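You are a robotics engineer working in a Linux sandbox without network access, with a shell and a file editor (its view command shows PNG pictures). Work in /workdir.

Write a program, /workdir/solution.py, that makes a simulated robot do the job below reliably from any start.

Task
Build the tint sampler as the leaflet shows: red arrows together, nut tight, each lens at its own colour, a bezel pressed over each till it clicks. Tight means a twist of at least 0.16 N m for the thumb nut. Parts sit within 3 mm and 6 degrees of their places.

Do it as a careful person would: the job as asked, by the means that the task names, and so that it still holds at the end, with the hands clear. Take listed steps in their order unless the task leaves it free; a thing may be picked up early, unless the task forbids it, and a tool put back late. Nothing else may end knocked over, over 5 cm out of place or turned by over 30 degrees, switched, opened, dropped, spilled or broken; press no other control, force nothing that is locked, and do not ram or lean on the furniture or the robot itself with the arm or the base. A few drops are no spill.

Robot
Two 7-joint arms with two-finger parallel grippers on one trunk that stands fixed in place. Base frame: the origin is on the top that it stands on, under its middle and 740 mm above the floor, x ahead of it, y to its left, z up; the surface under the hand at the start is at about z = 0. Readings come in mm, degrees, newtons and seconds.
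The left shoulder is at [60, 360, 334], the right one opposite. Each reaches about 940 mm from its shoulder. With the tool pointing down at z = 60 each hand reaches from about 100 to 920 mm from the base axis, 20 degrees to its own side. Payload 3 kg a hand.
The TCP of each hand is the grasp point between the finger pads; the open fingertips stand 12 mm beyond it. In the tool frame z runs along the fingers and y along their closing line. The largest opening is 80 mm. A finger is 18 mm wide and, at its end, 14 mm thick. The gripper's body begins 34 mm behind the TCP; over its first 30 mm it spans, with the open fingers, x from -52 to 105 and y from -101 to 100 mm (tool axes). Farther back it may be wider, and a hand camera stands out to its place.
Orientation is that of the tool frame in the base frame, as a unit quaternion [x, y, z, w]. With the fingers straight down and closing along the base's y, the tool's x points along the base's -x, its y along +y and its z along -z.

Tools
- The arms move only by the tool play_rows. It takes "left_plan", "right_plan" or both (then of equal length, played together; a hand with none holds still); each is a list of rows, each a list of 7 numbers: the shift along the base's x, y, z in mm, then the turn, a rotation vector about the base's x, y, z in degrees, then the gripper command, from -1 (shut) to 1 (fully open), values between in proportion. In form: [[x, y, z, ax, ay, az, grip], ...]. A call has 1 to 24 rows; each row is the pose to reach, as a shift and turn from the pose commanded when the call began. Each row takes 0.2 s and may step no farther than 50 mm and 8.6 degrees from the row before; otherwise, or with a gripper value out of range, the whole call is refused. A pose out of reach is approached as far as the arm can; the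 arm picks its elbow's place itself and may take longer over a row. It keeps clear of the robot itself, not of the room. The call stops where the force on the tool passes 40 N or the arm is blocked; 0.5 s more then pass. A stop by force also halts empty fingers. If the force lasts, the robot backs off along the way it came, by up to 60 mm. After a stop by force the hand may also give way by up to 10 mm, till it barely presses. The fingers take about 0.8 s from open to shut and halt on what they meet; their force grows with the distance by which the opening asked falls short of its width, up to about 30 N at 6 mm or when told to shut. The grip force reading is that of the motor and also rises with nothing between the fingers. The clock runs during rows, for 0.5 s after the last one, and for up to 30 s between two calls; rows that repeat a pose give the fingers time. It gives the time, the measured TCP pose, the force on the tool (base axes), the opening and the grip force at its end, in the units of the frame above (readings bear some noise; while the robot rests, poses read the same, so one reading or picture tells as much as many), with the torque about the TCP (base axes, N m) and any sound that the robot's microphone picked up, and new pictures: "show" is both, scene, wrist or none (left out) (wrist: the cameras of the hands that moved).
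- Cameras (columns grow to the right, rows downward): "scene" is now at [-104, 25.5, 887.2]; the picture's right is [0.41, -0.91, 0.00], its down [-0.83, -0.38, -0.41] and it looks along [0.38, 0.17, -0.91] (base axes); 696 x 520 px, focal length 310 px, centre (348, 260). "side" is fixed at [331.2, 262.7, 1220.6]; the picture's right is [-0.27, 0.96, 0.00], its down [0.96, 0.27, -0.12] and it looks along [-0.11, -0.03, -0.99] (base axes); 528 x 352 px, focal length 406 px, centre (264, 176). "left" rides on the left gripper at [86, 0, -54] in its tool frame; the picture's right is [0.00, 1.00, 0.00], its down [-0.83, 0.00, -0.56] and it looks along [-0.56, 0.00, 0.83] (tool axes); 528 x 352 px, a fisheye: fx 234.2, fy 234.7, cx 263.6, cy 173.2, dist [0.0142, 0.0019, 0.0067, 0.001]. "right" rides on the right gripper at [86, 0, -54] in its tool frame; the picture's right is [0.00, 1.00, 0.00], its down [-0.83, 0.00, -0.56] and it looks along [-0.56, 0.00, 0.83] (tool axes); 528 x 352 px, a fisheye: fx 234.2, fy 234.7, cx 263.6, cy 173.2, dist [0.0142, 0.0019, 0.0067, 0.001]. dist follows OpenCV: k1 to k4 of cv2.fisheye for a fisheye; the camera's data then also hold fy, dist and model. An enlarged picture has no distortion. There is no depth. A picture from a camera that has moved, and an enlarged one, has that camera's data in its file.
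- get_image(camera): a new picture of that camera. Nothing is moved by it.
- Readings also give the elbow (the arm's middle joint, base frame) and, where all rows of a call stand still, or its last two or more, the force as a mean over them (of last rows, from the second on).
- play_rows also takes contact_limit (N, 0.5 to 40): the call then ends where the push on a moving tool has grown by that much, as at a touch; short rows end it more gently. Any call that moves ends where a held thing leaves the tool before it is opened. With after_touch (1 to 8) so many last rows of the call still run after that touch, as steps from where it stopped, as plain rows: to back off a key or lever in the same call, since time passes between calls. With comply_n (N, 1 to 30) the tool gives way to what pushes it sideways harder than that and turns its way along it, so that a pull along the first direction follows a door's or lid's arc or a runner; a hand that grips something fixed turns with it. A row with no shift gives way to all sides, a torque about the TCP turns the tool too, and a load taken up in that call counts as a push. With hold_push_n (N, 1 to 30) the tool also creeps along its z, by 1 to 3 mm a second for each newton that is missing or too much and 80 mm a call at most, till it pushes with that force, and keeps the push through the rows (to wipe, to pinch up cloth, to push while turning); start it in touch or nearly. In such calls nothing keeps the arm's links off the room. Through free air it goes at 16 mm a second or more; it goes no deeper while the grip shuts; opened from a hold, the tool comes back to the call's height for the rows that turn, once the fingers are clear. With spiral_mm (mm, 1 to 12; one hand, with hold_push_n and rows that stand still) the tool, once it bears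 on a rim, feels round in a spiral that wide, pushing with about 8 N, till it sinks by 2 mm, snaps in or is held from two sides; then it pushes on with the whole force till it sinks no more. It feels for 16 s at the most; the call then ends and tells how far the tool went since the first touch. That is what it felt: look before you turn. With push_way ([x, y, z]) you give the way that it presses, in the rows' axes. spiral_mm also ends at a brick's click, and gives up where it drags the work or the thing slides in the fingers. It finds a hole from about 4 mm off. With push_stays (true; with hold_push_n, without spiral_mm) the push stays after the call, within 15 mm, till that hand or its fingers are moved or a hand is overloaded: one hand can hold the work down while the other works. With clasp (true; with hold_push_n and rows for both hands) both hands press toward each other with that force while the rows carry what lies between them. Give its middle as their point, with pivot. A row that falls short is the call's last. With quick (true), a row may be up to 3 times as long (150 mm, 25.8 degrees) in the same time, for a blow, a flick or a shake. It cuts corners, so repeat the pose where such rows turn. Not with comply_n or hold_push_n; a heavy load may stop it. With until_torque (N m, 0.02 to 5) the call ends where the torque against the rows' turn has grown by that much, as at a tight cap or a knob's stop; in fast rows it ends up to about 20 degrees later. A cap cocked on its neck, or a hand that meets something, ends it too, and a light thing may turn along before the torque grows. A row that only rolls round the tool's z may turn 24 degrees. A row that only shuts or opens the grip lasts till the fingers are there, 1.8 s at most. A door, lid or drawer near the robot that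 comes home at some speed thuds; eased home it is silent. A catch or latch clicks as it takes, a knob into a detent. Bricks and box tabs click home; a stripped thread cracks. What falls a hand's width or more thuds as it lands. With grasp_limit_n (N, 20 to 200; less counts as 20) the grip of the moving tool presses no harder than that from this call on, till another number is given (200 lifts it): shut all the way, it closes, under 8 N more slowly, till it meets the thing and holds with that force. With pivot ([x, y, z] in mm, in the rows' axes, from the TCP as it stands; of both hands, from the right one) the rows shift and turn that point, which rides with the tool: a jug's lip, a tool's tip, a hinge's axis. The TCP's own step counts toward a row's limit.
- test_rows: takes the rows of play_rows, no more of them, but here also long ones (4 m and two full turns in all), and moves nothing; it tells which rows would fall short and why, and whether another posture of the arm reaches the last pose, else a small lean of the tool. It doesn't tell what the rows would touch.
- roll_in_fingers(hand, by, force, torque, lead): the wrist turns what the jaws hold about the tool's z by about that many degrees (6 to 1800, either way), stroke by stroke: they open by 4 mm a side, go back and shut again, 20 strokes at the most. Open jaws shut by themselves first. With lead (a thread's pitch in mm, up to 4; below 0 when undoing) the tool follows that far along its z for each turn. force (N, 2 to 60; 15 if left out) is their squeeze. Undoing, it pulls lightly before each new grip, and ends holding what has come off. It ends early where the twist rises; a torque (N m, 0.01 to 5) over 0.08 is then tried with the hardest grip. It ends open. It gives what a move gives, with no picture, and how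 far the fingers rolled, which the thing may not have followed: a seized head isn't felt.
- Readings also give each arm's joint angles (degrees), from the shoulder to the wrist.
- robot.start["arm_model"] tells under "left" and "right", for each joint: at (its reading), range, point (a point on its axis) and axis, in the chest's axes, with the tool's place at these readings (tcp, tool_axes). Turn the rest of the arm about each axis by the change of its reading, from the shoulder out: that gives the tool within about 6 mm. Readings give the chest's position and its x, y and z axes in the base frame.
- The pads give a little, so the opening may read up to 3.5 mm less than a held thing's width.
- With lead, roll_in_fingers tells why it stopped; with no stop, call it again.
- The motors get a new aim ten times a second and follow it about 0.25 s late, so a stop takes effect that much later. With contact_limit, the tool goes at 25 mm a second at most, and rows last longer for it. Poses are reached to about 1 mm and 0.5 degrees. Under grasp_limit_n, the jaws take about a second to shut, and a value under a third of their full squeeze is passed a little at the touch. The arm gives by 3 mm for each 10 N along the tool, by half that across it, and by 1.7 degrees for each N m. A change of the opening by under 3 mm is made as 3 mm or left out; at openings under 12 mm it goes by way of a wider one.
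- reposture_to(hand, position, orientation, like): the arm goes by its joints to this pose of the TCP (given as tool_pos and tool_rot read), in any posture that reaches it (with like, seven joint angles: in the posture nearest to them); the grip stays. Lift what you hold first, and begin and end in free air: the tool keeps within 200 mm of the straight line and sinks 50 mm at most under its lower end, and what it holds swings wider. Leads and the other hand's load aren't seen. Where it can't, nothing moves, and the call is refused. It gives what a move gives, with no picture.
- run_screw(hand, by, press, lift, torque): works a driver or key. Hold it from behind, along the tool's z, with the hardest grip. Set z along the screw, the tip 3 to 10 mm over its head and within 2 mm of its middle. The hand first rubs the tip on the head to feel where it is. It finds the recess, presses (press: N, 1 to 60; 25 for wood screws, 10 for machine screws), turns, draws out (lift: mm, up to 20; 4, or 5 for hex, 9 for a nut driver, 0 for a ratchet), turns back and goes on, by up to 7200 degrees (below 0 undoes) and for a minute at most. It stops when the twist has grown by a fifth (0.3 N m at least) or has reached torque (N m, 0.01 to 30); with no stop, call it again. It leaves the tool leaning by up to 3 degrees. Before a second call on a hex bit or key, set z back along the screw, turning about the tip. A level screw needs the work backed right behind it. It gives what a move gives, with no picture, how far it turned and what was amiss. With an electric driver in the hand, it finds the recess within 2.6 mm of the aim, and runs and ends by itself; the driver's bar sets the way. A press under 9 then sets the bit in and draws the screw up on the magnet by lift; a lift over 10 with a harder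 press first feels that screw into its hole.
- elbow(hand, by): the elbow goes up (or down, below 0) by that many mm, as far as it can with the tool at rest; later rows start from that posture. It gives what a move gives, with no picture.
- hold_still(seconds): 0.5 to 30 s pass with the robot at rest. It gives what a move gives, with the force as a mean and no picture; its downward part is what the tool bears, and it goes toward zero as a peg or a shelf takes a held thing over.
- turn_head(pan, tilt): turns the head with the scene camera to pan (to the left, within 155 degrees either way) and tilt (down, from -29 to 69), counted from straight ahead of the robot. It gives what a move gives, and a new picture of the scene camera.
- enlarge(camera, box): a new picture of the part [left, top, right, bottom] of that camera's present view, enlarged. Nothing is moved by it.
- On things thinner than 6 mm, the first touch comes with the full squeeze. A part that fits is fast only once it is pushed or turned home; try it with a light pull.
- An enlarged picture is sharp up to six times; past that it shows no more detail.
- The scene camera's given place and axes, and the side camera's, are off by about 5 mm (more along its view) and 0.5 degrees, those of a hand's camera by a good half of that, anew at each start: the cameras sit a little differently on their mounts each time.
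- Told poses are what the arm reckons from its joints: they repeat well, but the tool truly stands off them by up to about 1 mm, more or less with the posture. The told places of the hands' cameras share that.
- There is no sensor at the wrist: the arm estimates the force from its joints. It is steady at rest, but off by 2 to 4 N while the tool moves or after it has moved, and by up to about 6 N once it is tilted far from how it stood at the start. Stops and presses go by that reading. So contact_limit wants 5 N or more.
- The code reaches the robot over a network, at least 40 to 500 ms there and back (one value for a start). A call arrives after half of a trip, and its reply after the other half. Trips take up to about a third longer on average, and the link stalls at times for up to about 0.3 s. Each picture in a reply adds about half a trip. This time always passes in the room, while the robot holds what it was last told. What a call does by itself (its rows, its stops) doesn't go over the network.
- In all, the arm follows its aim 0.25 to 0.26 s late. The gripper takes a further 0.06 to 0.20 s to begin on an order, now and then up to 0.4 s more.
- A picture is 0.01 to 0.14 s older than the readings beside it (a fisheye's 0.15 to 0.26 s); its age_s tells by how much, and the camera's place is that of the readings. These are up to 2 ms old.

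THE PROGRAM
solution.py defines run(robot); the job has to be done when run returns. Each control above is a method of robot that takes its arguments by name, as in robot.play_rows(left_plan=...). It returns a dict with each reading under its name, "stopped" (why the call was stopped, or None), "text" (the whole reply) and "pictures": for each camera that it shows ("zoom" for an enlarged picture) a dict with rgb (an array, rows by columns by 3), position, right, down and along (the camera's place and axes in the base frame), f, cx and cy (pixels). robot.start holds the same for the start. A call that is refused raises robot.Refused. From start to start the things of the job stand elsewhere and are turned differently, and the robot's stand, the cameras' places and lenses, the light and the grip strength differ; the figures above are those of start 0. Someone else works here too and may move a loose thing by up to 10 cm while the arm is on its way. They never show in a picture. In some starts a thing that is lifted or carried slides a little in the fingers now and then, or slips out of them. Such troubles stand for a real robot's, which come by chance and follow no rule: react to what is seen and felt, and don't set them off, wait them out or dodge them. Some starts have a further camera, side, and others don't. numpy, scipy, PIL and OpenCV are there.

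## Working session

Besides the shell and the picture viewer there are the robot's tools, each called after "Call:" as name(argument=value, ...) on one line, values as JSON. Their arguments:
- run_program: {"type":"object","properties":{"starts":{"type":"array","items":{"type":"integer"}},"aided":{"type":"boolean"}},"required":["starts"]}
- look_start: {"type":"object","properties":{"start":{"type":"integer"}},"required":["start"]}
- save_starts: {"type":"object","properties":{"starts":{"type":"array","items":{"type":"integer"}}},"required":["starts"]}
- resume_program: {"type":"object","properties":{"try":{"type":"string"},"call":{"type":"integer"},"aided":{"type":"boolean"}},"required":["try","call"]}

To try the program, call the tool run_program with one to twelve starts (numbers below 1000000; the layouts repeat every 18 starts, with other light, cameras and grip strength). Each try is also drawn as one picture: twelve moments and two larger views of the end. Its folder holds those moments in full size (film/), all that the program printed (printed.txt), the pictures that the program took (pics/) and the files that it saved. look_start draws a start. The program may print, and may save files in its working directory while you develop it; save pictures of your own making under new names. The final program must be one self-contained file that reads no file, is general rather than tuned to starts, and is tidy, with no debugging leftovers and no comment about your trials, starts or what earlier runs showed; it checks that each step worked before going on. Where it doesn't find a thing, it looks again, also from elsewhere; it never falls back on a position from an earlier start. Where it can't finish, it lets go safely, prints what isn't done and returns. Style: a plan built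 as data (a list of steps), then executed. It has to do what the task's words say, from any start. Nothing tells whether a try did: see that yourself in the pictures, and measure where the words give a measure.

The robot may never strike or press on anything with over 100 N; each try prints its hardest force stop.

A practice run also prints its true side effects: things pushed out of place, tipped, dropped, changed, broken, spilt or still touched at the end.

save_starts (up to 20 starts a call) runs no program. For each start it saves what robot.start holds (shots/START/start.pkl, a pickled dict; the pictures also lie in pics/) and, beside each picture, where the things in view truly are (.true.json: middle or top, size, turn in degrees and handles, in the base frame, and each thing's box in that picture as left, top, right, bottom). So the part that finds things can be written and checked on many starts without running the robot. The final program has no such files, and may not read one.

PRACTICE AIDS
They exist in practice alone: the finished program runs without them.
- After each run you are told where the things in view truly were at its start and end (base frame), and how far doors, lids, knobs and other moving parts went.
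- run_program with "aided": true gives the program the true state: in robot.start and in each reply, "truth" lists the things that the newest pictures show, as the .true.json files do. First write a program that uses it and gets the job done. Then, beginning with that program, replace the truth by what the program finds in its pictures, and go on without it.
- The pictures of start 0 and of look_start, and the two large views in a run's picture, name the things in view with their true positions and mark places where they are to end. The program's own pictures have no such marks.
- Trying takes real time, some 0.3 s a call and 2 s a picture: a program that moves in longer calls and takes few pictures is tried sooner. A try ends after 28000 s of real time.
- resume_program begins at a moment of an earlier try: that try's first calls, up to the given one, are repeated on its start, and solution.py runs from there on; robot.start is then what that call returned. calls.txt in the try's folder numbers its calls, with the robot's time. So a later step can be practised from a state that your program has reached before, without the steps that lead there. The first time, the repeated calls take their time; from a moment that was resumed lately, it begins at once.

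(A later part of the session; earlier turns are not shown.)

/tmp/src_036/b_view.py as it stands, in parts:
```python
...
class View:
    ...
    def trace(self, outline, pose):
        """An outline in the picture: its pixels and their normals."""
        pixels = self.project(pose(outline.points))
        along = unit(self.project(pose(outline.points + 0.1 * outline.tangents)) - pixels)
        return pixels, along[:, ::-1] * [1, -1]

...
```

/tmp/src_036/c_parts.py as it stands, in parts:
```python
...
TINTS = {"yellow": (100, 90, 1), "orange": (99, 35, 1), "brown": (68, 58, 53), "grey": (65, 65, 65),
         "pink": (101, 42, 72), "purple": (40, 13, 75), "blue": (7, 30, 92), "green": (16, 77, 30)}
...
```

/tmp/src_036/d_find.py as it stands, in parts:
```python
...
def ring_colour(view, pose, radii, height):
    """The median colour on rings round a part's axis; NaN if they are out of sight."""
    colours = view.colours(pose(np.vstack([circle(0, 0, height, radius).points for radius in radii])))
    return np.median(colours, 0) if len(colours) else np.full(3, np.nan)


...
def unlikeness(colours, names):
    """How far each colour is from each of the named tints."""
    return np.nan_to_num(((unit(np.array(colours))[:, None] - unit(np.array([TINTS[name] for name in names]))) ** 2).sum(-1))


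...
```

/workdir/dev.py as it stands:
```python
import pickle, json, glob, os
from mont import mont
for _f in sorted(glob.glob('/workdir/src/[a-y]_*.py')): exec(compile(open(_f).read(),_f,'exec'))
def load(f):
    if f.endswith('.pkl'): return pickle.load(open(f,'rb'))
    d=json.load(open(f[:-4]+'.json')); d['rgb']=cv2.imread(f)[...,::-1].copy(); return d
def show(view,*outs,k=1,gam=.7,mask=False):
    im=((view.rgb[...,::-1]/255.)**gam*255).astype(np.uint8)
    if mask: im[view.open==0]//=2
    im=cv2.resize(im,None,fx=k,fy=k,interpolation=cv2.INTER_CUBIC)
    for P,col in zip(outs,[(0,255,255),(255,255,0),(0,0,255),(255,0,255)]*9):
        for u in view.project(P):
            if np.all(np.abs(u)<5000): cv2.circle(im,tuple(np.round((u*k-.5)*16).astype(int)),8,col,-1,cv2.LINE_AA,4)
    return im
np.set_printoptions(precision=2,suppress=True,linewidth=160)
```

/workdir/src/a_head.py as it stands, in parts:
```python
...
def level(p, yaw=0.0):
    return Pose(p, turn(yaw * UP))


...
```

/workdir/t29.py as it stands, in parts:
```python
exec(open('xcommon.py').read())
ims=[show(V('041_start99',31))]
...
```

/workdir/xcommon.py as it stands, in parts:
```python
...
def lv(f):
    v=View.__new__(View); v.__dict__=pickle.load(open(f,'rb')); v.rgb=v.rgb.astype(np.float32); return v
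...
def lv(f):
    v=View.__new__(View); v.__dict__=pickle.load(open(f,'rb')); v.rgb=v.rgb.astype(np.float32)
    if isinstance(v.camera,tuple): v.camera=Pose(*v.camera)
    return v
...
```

View /workdir/v/a.png

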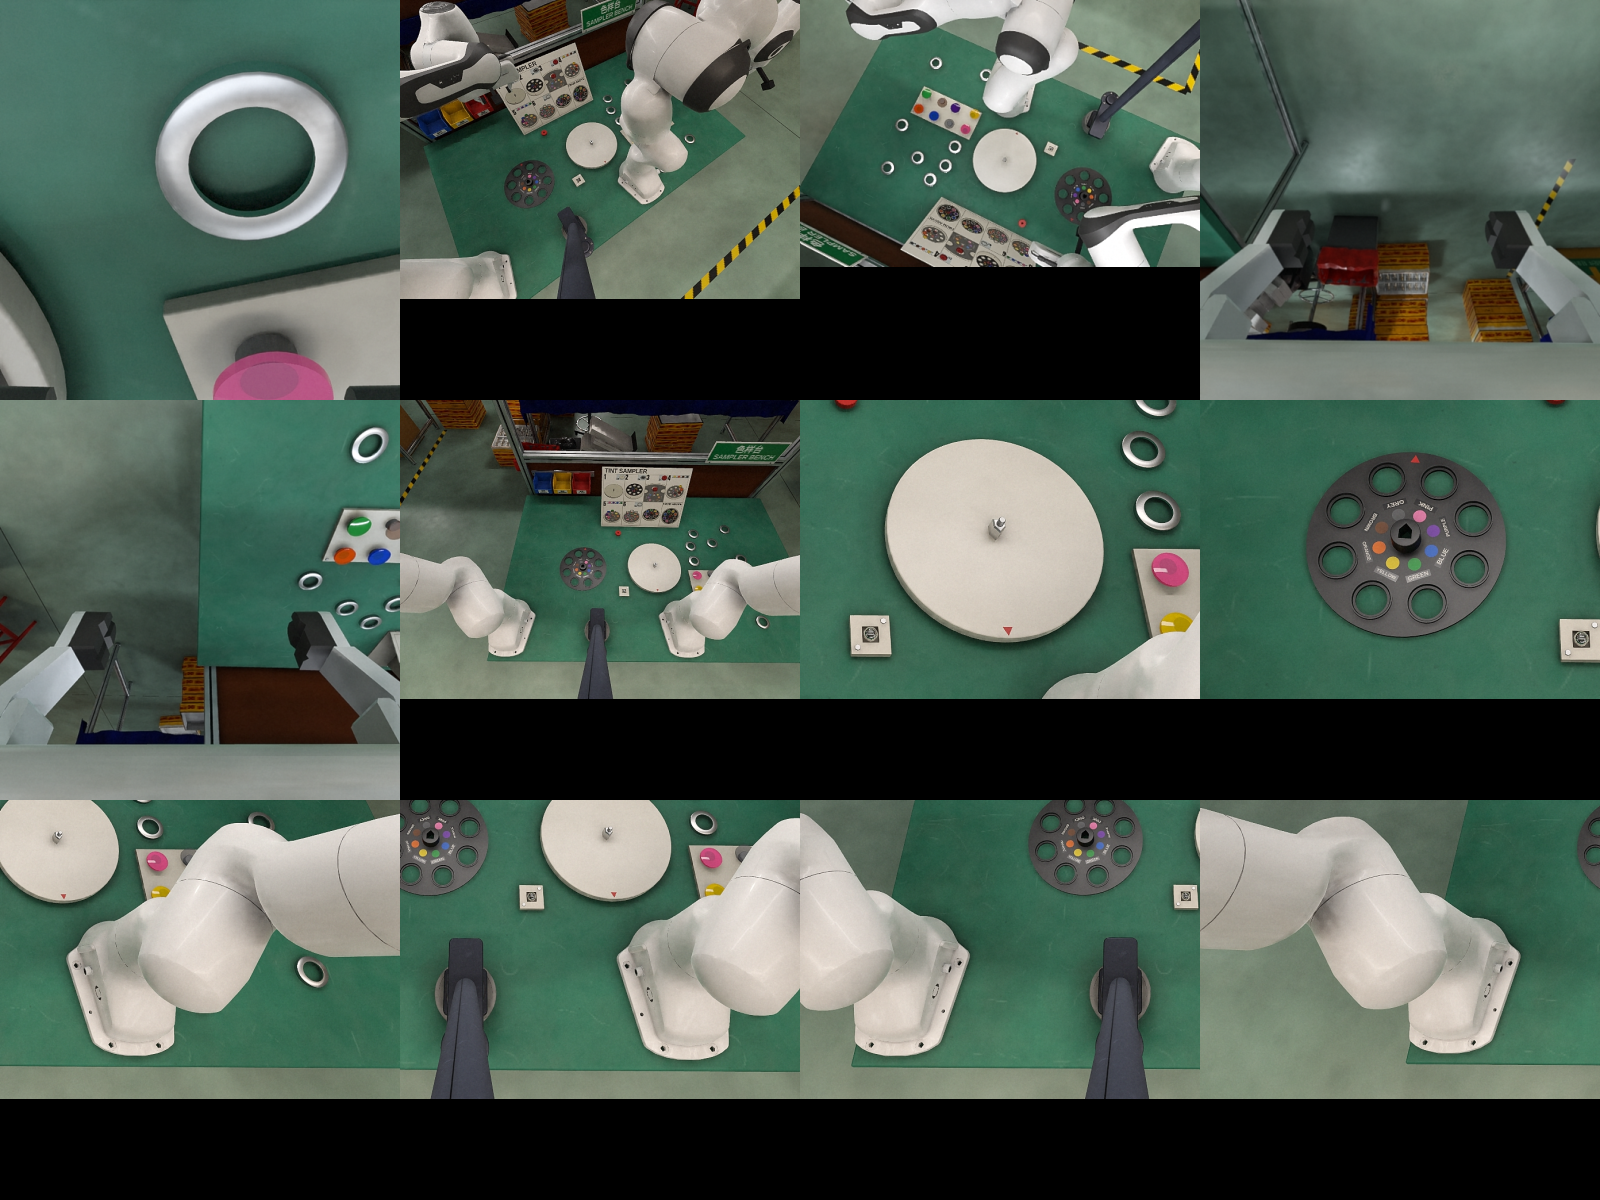

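```bash
cd /workdir; cat > t30.py <<'EOF'
exec(open('xcommon.py').read())
import re,collections
rows=[]
for tr in sorted(glob.glob('runs/0[34]*/trace.txt')):
    if tr<'runs/035': continue
    for l in open(tr):
        m=re.search(r'sight (\w+) lens \[([^\]]*)\] yaw (\S+) tilt (\S+) .* (v\d+_lens)',l)
        if not m: continue
        p=np.array(m[2].split(),float); v=lv(os.path.dirname(tr)+'/'+m[5]+'.pkl')
        c=ring_colour(v,level(p),20*np.array([.65,.75,.85]),4.5)
        px=v.rgb[v.open>0]; g=px.min(1); w=np.median(px[g>np.percentile(g,85)],0)
        rows.append((m[1],tr[5:-10],p[2],float(m[4]),c,w))
pickle.dump(rows,open('v/lenscol.pkl','wb'))
for name in TINTS:
    R=[r for r in rows if r[0]==name and 17<r[2]<24]
    C=np.array([r[4]/r[5] for r in R]); U=np.array([unlikeness([r[4]/r[5]],TINTS)[0] for r in R]); U0=np.array([unlikeness([r[4]],TINTS)[0] for r in R]); k=list(TINTS).index(name)
    print(name,len(R),'wb',np.median(C,0),'own max %.4f'%U[:,k].max(),'wrong',(U.argmin(1)!=k).sum(),'| raw wrong',(U0.argmin(1)!=k).sum(),'own max %.4f'%U0[:,k].max())
    if name in('grey','brown'): print('   R/B wb',np.sort(C[:,0]/C[:,2]).round(2),'\n   raw',np.sort([r[4][0]/r[4][2] for r in R]).round(2))
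for r in rows:
    if not 17<r[2]<24: print(r[:4],r[4].round(),r[5].round())
EOF
python t30.py | cut -c1-260 | head -60
```

```text
yellow 20 wb [1.04 0.88 0.  ] own max 0.0024 wrong 0 | raw wrong 0 own max 0.0063
orange 20 wb [1.03 0.34 0.  ] own max 0.0013 wrong 0 | raw wrong 0 own max 0.0031
brown 22 wb [0.63 0.52 0.46] own max 0.0146 wrong 2 | raw wrong 2 own max 0.0175
   R/B wb [0.96 0.98 1.28 1.32 1.33 1.33 1.33 1.34 1.36 1.37 1.37 1.38 1.38 1.38 1.39 1.41 1.41 1.43 1.43 1.44 1.45 1.46] 
   raw [0.98 1.05 1.37 1.38 1.45 1.48 1.5  1.5  1.51 1.51 1.52 1.53 1.56 1.56 1.6  1.63 1.69 1.71 1.72 1.72 1.78 1.82]
grey 18 wb [0.59 0.59 0.62] own max 0.0230 wrong 1 | raw wrong 5 own max 0.0337
   R/B wb [0.93 0.93 0.94 0.94 0.94 0.94 0.95 0.95 0.95 0.96 0.96 0.96 0.97 0.97 0.97 0.98 0.99 1.44] 
   raw [0.99 1.   1.   1.03 1.05 1.05 1.07 1.08 1.09 1.1  1.11 1.11 1.13 1.15 1.18 1.22 1.24 1.58]
pink 18 wb [1.08 0.4  0.73] own max 0.0040 wrong 0 | raw wrong 0 own max 0.0158
purple 17 wb [0.35 0.11 0.69] own max 0.0045 wrong 0 | raw wrong 0 own max 0.0038
blue 17 wb [0.06 0.3  0.99] own max 0.0034 wrong 0 | raw wrong 0 own max 0.0010
green 17 wb [0.12 0.66 0.25] own max 0.0025 wrong 0 | raw wrong 0 own max 0.0067
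('brown', '036_start62', np.float64(1.78), 0.0) [79. 79. 55.] [ 69. 106.  86.]
('pink', '036_start62', np.float64(1.99), 0.0) [165.  67. 101.] [ 72. 111.  91.]
('pink', '036_start62', np.float64(1.96), 0.0) [152.  60.  91.] [151.  74.  91.]
('yellow', '036_start63', np.float64(1.9), 0.0) [162. 136.   0.] [52. 99. 71.]
('brown', '036_start63', np.float64(1.41), 0.0) [61. 62. 39.] [48. 86. 62.]
('brown', '036_start63', np.float64(1.18), 0.0) [65. 65. 41.] [50. 90. 65.]
('brown', '036_start63', np.float64(1.47), 0.0) [66. 67. 43.] [49. 88. 64.]
('brown', '036_start63', np.float64(1.64), 0.0) [58. 59. 37.] [43. 78. 56.]
('brown', '036_start63', np.float64(1.64), 0.0) [68. 69. 44.] [51. 91. 67.]
('brown', '036_start63', np.float64(1.48), 0.0) [68. 66. 42.] [55. 97. 71.]
('brown', '036_start63', np.float64(1.54), 0.0) [66. 64. 41.] [53. 94. 68.]
('brown', '036_start63', np.float64(1.4), 0.0) [66. 65. 41.] [51. 92. 66.]
('brown', '036_start63', np.float64(1.53), 0.0) [59. 58. 36.] [45. 83. 59.]
('brown', '036_start63', np.float64(1.63), 0.0) [62. 63. 40.] [46. 83. 60.]
('brown', '036_start63', np.float64(1.59), 0.0) [61. 60. 38.] [47. 85. 61.]
('brown', '036_start63', np.float64(1.59), 0.0) [62. 62. 39.] [48. 87. 62.]
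('brown', '036_start63', np.float64(1.49), 0.0) [59. 59. 37.] [46. 83. 60.]
('brown', '036_start63', np.float64(1.45), 0.0) [62. 61. 39.] [48. 87. 62.]
('brown', '036_start63', np.float64(1.14), 0.0) [65. 64. 41.] [50. 90. 65.]
('brown', '036_start63', np.float64(1.42), 0.0) [63. 62. 40.] [49. 88. 63.]
('brown', '036_start63', np.float64(1.81), 0.0) [77. 79. 51.] [ 60. 108.  77.]
('brown', '036_start63', np.float64(2.01), 0.0) [73. 75. 48.] [ 56. 103.  73.]
('brown', '036_start63', np.float64(1.88), 0.0) [74. 77. 49.] [ 57. 101.  73.]
('brown', '038_start80', np.float64(1.62), 0.0) [58. 60. 43.] [50. 86. 69.]
('yellow', '038_start81', np.float64(1.7), 0.0) [139. 117.   1.] [49. 91. 71.]
('green', '041_start85', np.float64(1.4), 0.0) [17. 90. 29.] [40. 75. 56.]
('yellow', '041_start99', np.float64(1.83), 0.0) [147. 130.   1.] [50. 98. 80.]
('grey', '041_start99', np.float64(36.1), 0.9) [140. 141. 142.] [143. 142. 139.]
('grey', '041_start99', np.float64(36.91), 0.7) [139. 143. 144.] [156. 154. 146.]
('grey', '041_start99', np.float64(37.09), 0.0) [85. 90. 90.] [107. 112. 114.]
('grey', '041_start99', np.float64(35.94), 0.8) [151. 153. 155.] [160. 159. 154.]
('grey', '041_start99', np.float64(35.79), 1.5) [124. 127. 128.] [144. 142. 135.]
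('grey', '041_start99', np.float64(36.88), 0.6) [86. 90. 91.] [102. 106. 107.]
('grey', '041_start99', np.float64(37.07), 0.0) [ 93.  99. 100.] [142. 139. 130.]
('grey', '041_start99', np.float64(37.23), 0.0) [89. 98. 98.] [139. 137. 128.]
('grey', '041_start99', np.float64(35.56), 1.0) [144. 145. 146.] [154. 152. 145.]
('grey', '041_start99', np.float64(34.77), 3.0) [153. 157. 157.] [164. 163. 156.]
('grey', '041_start99', np.float64(34.09), 2.5) [141. 145. 146.] [161. 159. 151.]
('grey', '041_start99', np.float64(35.24), 3.7) [140. 143. 145.] [162. 163. 158.]
```

```bash
cd /workdir; wc -l src/*; cat src/a_head.py src/b_view.py src/c_parts.py
```

```text
   99 src/a_head.py
  180 src/b_view.py
  102 src/c_parts.py
  177 src/d_find.py
   98 src/e_arm.py
  190 src/f_hand.py
  196 src/g_room.py
  160 src/h_stock.py
  215 src/i_handle.py
  310 src/j_job.py
   51 src/z_debug.py
 1778 total
"""Builds the tint sampler: wheel on the foot, thumb nut tight, eight lenses, eight bezels.

Lengths are in mm and angles in degrees, in the base frame unless a name says otherwise.
"""
from collections import namedtuple
from contextlib import suppress

import cv2
import numpy as np
from scipy.ndimage import distance_transform_edt, gaussian_filter1d, map_coordinates, maximum_filter
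from scipy.optimize import linear_sum_assignment
from scipy.spatial.transform import Rotation

# ---------------------------------------------------------------- poses

UP = np.array([0.0, 0.0, 1.0])


def turn(vector):
    """The rotation matrix of a rotation vector."""
    return Rotation.from_rotvec(np.array(vector, float), degrees=True).as_matrix()


def turn_of(matrix):
    return Rotation.from_matrix(matrix).as_rotvec(degrees=True)


def heading(degrees):
    """Level unit vectors at these angles from the x axis."""
    a = np.radians(degrees)
    return np.stack([np.cos(a), np.sin(a), np.zeros_like(a)], -1)


def bearing(vector):
    return np.degrees(np.arctan2(vector[..., 1], vector[..., 0]))


def wrap(degrees):
    return (degrees + 180.0) % 360.0 - 180.0


def apart(a, b=(0.0, 0.0)):
    """The level distance between points."""
    return np.linalg.norm(np.asarray(a)[..., :2] - np.asarray(b)[..., :2], axis=-1)


class Pose:
    """A frame: its origin p and its axes as the columns of R."""

    def __init__(self, p, R=np.eye(3)):
        self.p, self.R = np.array(p, float), np.array(R, float)

    def __matmul__(self, other):
        return Pose(self(other.p), self.R @ other.R)

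    def __call__(self, points):
        return np.asarray(points, float) @ self.R.T + self.p

    def inverse(self):
        return Pose(-self.p @ self.R, self.R.T)

    def shifted(self, by):
        return Pose(self.p + by, self.R)

    def turned(self, by, about=None):
        about = self.p if about is None else about
        return Pose(about + turn(by) @ (self.p - about), turn(by) @ self.R)

    @property
    def yaw(self):
        return float(bearing(self.R[:, 0]))

    @property
    def tilt(self):
        return float(np.degrees(np.arccos(min(1.0, abs(self.R[2, 2])))))


def level(p, yaw=0.0):
    return Pose(p, turn(yaw * UP))


def tool_axes(yaws, lean=0.0):
    """The tool with its fingers down and its camera looking along a heading; it leans toward the camera."""
    return turn(np.multiply.outer(yaws, UP)) @ turn([0, -lean, 0]) @ np.diag([-1.0, 1.0, -1.0])


def unit(vectors):
    return vectors / (np.linalg.norm(vectors, axis=-1, keepdims=True) + 1e-12)


def dot(a, b):
    return (a * b).sum(-1, keepdims=True)


def grid(*axes):
    """Every combination of the values, one to a row."""
    return np.stack(np.meshgrid(*axes, indexing="ij"), -1).reshape(-1, len(axes)).astype(float)


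# ---------------------------------------------------------------- pictures

Outline = namedtuple("Outline", "points tangents")
Fit = namedtuple("Fit", "pose support")


def circle(x, y, z, radius, step=2.0):
    angles = np.linspace(0, 360, int(np.clip(2 * np.pi * radius / step, 24, 180)), endpoint=False)
    return Outline([x, y, z] + radius * heading(angles), heading(angles + 90))


def line(start, end, count=20):
    return Outline(np.linspace(start, end, count), np.tile(unit(np.subtract(end, start)), (count, 1)))


def joined(outlines):
    return Outline(*(np.vstack(arrays) for arrays in zip(*outlines)))


def in_sight(outline, eye, tubes):
    """The part of an outline that upright tubes (x, y, inner and outer radius, foot, top) don't hide."""
    points = outline.points
    slope = (eye - points)[:, :2] / (eye - points)[:, 2:]
    seen = np.ones(len(points), bool)
    for x, y, inner, outer, foot, top in tubes:
        start = points[:, :2] - [x, y]
        low, high = np.maximum(foot - points[:, 2], 0.3), top - points[:, 2]
        nearest = np.clip(-(start * slope).sum(1) / ((slope ** 2).sum(1) + 1e-9), low, high)
        radii = [np.linalg.norm(start + slope * rise[:, None], axis=1) for rise in (low, high, nearest)]
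        seen &= (high < low) | (np.max(radii, 0) < inner) | (np.min(radii, 0) > outer)
    return Outline(points[seen], outline.tangents[seen])


def thin_edges(rgb, blur):
    """Edges one pixel wide, as complex numbers of doubled angle whose size nears 1 on a clear edge."""
    smooth = cv2.GaussianBlur(rgb, (0, 0), blur)
    slope = (cv2.Sobel(smooth, cv2.CV_32F, 1, 0) + 1j * cv2.Sobel(smooth, cv2.CV_32F, 0, 1)) * blur / 8
    doubled = (slope ** 2).sum(2)
    gradient = 100 * np.sqrt(doubled)
    ridge = cv2.Canny(gradient.real.astype(np.int16), gradient.imag.astype(np.int16), 50, 70, L2gradient=True) > 0
    return ridge * doubled / (np.abs(doubled) + (0.04 * (smooth.mean(2) + 16)) ** 2)


def widened(edges, width):
    """Thin edges spread out to this many pixels."""
    real, imaginary = (cv2.GaussianBlur(part.astype(np.float32), (0, 0), width) for part in (edges.real, edges.imag))
    field = (real + 1j * imaginary) * width * np.sqrt(2 * np.pi)
    return field / np.maximum(1, np.abs(field))


def told_camera(picture):
    axes = np.column_stack([picture["right"], picture["down"], picture["along"]])
    return Pose(picture["position"], Rotation.from_matrix(axes).as_matrix())


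class View:
    """A picture with its camera, and a mask of the pixels that are worth looking at."""

    def __init__(self, picture, camera):
        self.rgb = np.asarray(picture["rgb"], np.float32)
        self.camera = camera
        self.focal = np.array([picture["f"], picture.get("fy", picture["f"])])
        self.centre = np.array([picture["cx"], picture["cy"]])
        self.fisheye = picture.get("dist")
        self.size = np.array(self.rgb.shape[1::-1])
        self.open = np.ones(self.rgb.shape[:2], np.uint8)
        if self.fisheye is not None:
            rows, columns = np.indices(self.open.shape)
            self.open[np.hypot(columns - self.centre[0], rows - self.centre[1]) > 1.08 * self.focal[0]] = 0

    def project(self, points):
        local = (np.asarray(points, float) - self.camera.p) @ self.camera.R
        if self.fisheye is None:
            return local[..., :2] / np.maximum(local[..., 2:], 1.0) * self.focal + self.centre
        off = np.linalg.norm(local[..., :2], axis=-1, keepdims=True) + 1e-9
        angle = np.arctan2(off, local[..., 2:])
        bent = angle * np.polyval([*self.fisheye[::-1], 1.0], angle ** 2)
        return local[..., :2] / off * bent * self.focal + self.centre

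    def scale(self, points):
        """Pixels for each mm at these points."""
        return self.focal[0] / np.linalg.norm(np.asarray(points) - self.camera.p, axis=-1)

    def hide(self, points):
        """Masks the convex body with these corners."""
        hull = cv2.convexHull(np.clip(self.project(points), -8000, 8000).astype(np.int32))
        cv2.fillConvexPoly(self.open, hull, 0)

    def shows(self, pixels):
        inside = ((pixels > 3) & (pixels < self.size - 3)).all(-1)
        at = np.clip(pixels, 0, self.size - 1).astype(int)
        return inside & (self.open[at[..., 1], at[..., 0]] > 0)

    def sample(self, pixels):
        at = [pixels[..., 1] - 0.5, pixels[..., 0] - 0.5]
        return np.stack([map_coordinates(self.rgb[..., k], at, order=1, mode="nearest") for k in range(3)], -1)

    def colours(self, points):
        """The colours at those of the points that are in the picture."""
        pixels = self.project(points)
        return self.sample(pixels[self.shows(pixels)])

    def trace(self, outline, pose):
        """An outline in the picture: its pixels and their normals."""
        pixels = self.project(pose(outline.points))
        along = unit(self.project(pose(outline.points + 0.1 * outline.tangents)) - pixels)
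        return pixels, along[:, ::-1] * [1, -1]

    def edges(self, pixels, normals, reach):
        """The clearest edge within reach (pixels) across each point: its pixel and its contrast."""
        steps = np.arange(-np.ceil(reach.max()) - 3, np.ceil(reach.max()) + 3.1, 0.5)
        across = pixels[:, None] + steps[:, None] * normals[:, None]
        along = normals[:, None, ::-1] * [1, -1]
        profiles = np.mean([self.sample(across + k * along) for k in (-2.4, -1.2, 0, 1.2, 2.4)], 0)
        slope = np.linalg.norm(gaussian_filter1d(profiles, 2.0, axis=1, order=1, mode="nearest"), axis=2)
        before, here, after = slope[:, :-2], slope[:, 1:-1], slope[:, 2:]
        off = steps[1:-1] / reach[:, None]
        merit = here * (here >= before) * (here > after) * (np.abs(off) <= 1) * (1 - 0.6 * off ** 2)
        rows, best = np.arange(len(pixels)), merit.argmax(1)
        before, here, after = before[rows, best], here[rows, best], after[rows, best]
        shift = steps[1:-1][best] + 0.25 * (before - after) / np.minimum(before - 2 * here + after, -1e-9)
        found = merit[rows, best] > 0
        return pixels + (shift * found)[:, None] * normals, found * here / (profiles[rows, best + 1].mean(1) + 16)

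    def refine(self, outline, guess, spread, change):
        """Moves a pose, from a first change of the guess, till its outline lies on the picture's edges."""
        def moved(change):
            return guess @ Pose(change[:3], turn(change[3:]))

        stiffness = np.diag(1 / np.square(spread))
        for reach in (0.8, 0.6, 0.4):
            pixels, normals = self.trace(outline, moved(change))
            width = np.maximum(reach * self.scale(moved(change)(outline.points)), 1.5)
            seen = self.shows(pixels + normals * width[:, None]) & self.shows(pixels - normals * width[:, None])
            if seen.sum() < 20:
                return Fit(guess, 0.0)
            points, normals, width = outline.points[seen], normals[seen], width[seen]
            edges, contrast = self.edges(pixels[seen], normals, width)
            trust = np.clip((contrast - 0.006) / 0.02, 0, 1)

            def misses(change):
                return ((self.project(moved(change)(points)) - edges) * normals).sum(1)

            slopes = np.column_stack([(misses(change + 0.01 * e) - misses(change)) / 0.01 for e in np.eye(6)])
            for _ in range(4):
                miss = misses(change)
                weight = 0.25 * trust / (1 + (miss / (0.5 * width)) ** 2) ** 2
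                change = change - np.linalg.solve(slopes.T @ (slopes * weight[:, None]) + stiffness,
                                                  slopes.T @ (miss * weight) + stiffness @ change)
        return Fit(moved(change), float(np.mean((trust > 0.2) & (np.abs(misses(change)) < 0.6 * width))))

    def locate(self, shape, guess, spread):
        """Fits a shape to the picture; the support is the share of its visible outline that lies on edges.

        spread holds the expected errors of the guess: three shifts and three turns in its own axes.
        """
        outline = in_sight(shape.outline, guess.inverse()(self.camera.p), shape.tubes)
        pixels, normals = self.trace(outline, guess)
        seen = np.flatnonzero(self.shows(pixels))
        if len(seen) < 20:
            return Fit(guess, 0.0)
        seen = seen[::1 + len(seen) // 200]
        facing = (normals[seen, 0] - 1j * normals[seen, 1]) ** 2
        scale = np.median(self.scale(guess(outline.points[seen])))
        edges = thin_edges(self.rgb, np.clip(0.35 * scale, 1.0, 1.8)) * self.open
        lever = np.repeat([1.0, np.degrees(1 / shape.radius)], 3)
        random = np.random.default_rng(0)
        changes = random.normal(size=(2400, 6)) * spread
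        for tolerance in (1.2, 0.6, 0.3):
            turns = guess.R @ turn(changes[:, 3:])
            pixels = self.project(outline.points[seen] @ turns.transpose(0, 2, 1) + guess(changes[:, None, :3]))
            at = np.clip(pixels, 0, self.size - 1).astype(int)
            field = widened(edges, max(0.8, tolerance * scale))
            scores = (field[at[..., 1], at[..., 0]] * facing).real.mean(1) - 0.004 * ((changes / spread) ** 2).sum(1)
            best = changes[np.argsort(-scores)[:40]]
            jitter = np.minimum(0.5 * np.asarray(spread), 0.6 * tolerance * lever)
            changes = np.repeat(best, 20, 0) + random.normal(size=(800, 6)) * jitter
        return max((self.refine(outline, guess, spread, change) for change in best[:12:4]), key=lambda fit: fit.support)


# ---------------------------------------------------------------- the parts
# Each part's frame stands in the middle of its underside; the x axis points at the red arrow.

FOOT_RADIUS, FOOT_TOP, STUD_TOP, PITCH = 125.7, 22.0, 58.0, 1.25
WHEEL_RADIUS, PLATE, WINDOW, RIM_TOP, HUB_RADIUS, HUB_TOP = 112.8, 4.0, 17.57, 7.5, 16.5, 24.0
RIM_RADIUS = 22.9
NUT_RADIUS, NUT_HEIGHT = 14.9, 15.0
LENS_RADIUS, LENS_EDGE, PEG_TOP = 20.0, 4.5, 20.0
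BEZEL_RADIUS, BEZEL_HOLE, BEZEL_WALL, BEZEL_TOP = 26.5, 17.4, 8.25, 9.0
POCKET_ANGLES = 22.5 + 45.0 * np.arange(8)
POCKETS = 80.0 * heading(POCKET_ANGLES) + PLATE * UP
DOTS = 32.0 * heading(POCKET_ANGLES) + PLATE * UP

LEAFLET_DEPTH, LEAFLET_WIDTH, LEAFLET_HEIGHT = 151.0, 422.0, 264.0

# The lenses' colours over white, in the leaflet's order.
TINTS = {"yellow": (100, 90, 1), "orange": (99, 35, 1), "brown": (68, 58, 53), "grey": (65, 65, 65),
         "pink": (101, 42, 72), "purple": (40, 13, 75), "blue": (7, 30, 92), "green": (16, 77, 30)}

SMALL = ("nut", "lens", "bezel")

# The room that each kind takes up, as posts round its axis: radius and top.
BULK = {
    "foot": [(FOOT_RADIUS, FOOT_TOP), (10.0, STUD_TOP)],
    "wheel": [(WHEEL_RADIUS, RIM_TOP), (HUB_RADIUS, HUB_TOP)],
    "nut": [(NUT_RADIUS, NUT_HEIGHT)],
    "lens": [(LENS_RADIUS, LENS_EDGE + 1.5)],
    "bezel": [(BEZEL_RADIUS, BEZEL_TOP)],
    "peg": [(34.0, 8.0), (10.0, PEG_TOP)],
}

Shape = namedtuple("Shape", "outline tubes radius height")


def wheel_shape(covered=(), nut=False):
    """The wheel, with bezels on the covered pockets."""
    edges = [circle(*dot, 7.68) for dot in DOTS] + [circle(0, 0, z, WHEEL_RADIUS, 4.0) for z in (0.0, PLATE)]
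    tubes = [(0, 0, -1, HUB_RADIUS, PLATE, HUB_TOP + NUT_HEIGHT * nut), (0, 0, 104, WHEEL_RADIUS, 0.0, PLATE)]
    for index, (x, y, _) in enumerate(POCKETS):
        if index in covered:
            tubes.append((x, y, -1, BEZEL_RADIUS, PLATE, PLATE + BEZEL_WALL))
            edges += [circle(x, y, PLATE + BEZEL_WALL, BEZEL_RADIUS), circle(x, y, PLATE + BEZEL_TOP, BEZEL_HOLE)]
        else:
            tubes += [(x, y, WINDOW, RIM_RADIUS, 0.0, PLATE), (x, y, 20.5, RIM_RADIUS, PLATE, RIM_TOP)]
            edges += [circle(x, y, z, WINDOW) for z in (0.0, PLATE)] + [circle(x, y, RIM_TOP, RIM_RADIUS, 3.0)]
    return Shape(joined(edges), tubes, WHEEL_RADIUS, PLATE)


def foot_shape():
    edges = [circle(0, 0, z, FOOT_RADIUS, 4.0) for z in (0.0, FOOT_TOP)]
    return Shape(joined(edges), [(0, 0, -1, FOOT_RADIUS, 0.0, FOOT_TOP)], FOOT_RADIUS, FOOT_TOP)


def ring_shape(radius, wall, hole=None, top=None, lip=None, waist=0.0):
    edges = [circle(0, 0, z, radius, 1.0) for z in (waist, wall)]
    edges += [circle(0, 0, z, hole, 1.0) for z in (top, lip) if z is not None]
    return Shape(joined(edges), [(0, 0, hole or -1, radius, 0.0, wall)], radius, wall)


SHAPES = {
    "foot": foot_shape(),
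    "wheel": wheel_shape(),
    "nut": ring_shape(NUT_RADIUS, NUT_HEIGHT, 4.3, NUT_HEIGHT, waist=6.2),
    "lens": ring_shape(LENS_RADIUS, LENS_EDGE),
    "bezel": ring_shape(BEZEL_RADIUS, BEZEL_WALL, BEZEL_HOLE, BEZEL_TOP, 5.7),
}


def visible(shape, pose, view):
    return in_sight(shape.outline, pose.inverse()(view.camera.p), shape.tubes)


def leaflet_border(margin):
    """Points round the sloping leaflet, this far outside its edge; its frame lies in the middle of its lower edge."""
    slope = np.array([LEAFLET_DEPTH, 0.0, LEAFLET_HEIGHT])
    low, high, side = -margin * unit(slope), slope + margin * unit(slope), np.array([0, LEAFLET_WIDTH / 2 + margin, 0])
    corners = [low - side, low + side, high + side, high - side]
    return np.vstack([np.linspace(corners[k - 1], corners[k], 12) for k in range(4)])


def envelope(pose, radius, height):
    """Points round the foot and the top of a cylinder."""
    ring = radius * heading(np.arange(0, 360, 30))
    return pose(np.vstack([ring, ring + height * UP]))


class Thing:
    """A part of the sampler, or a peg of the lens tray. Its pose is None till it has been seen."""

    def __init__(self, kind, colour=None, pose=None):
        self.kind, self.colour, self.pose = kind, colour, pose
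        self.name = f"{colour} {kind}" if colour else kind
        self.seat = None  # its pose in the wheel's frame, once it is fitted
        self.rough = False  # seen by the head's camera alone

    @property
    def posts(self):
        x, y, z = self.pose.p
        rise = BULK[self.kind][0][0] * np.sin(np.radians(self.pose.tilt))
        return [(x, y, radius, z + top + rise) for radius, top in BULK[self.kind]]
```

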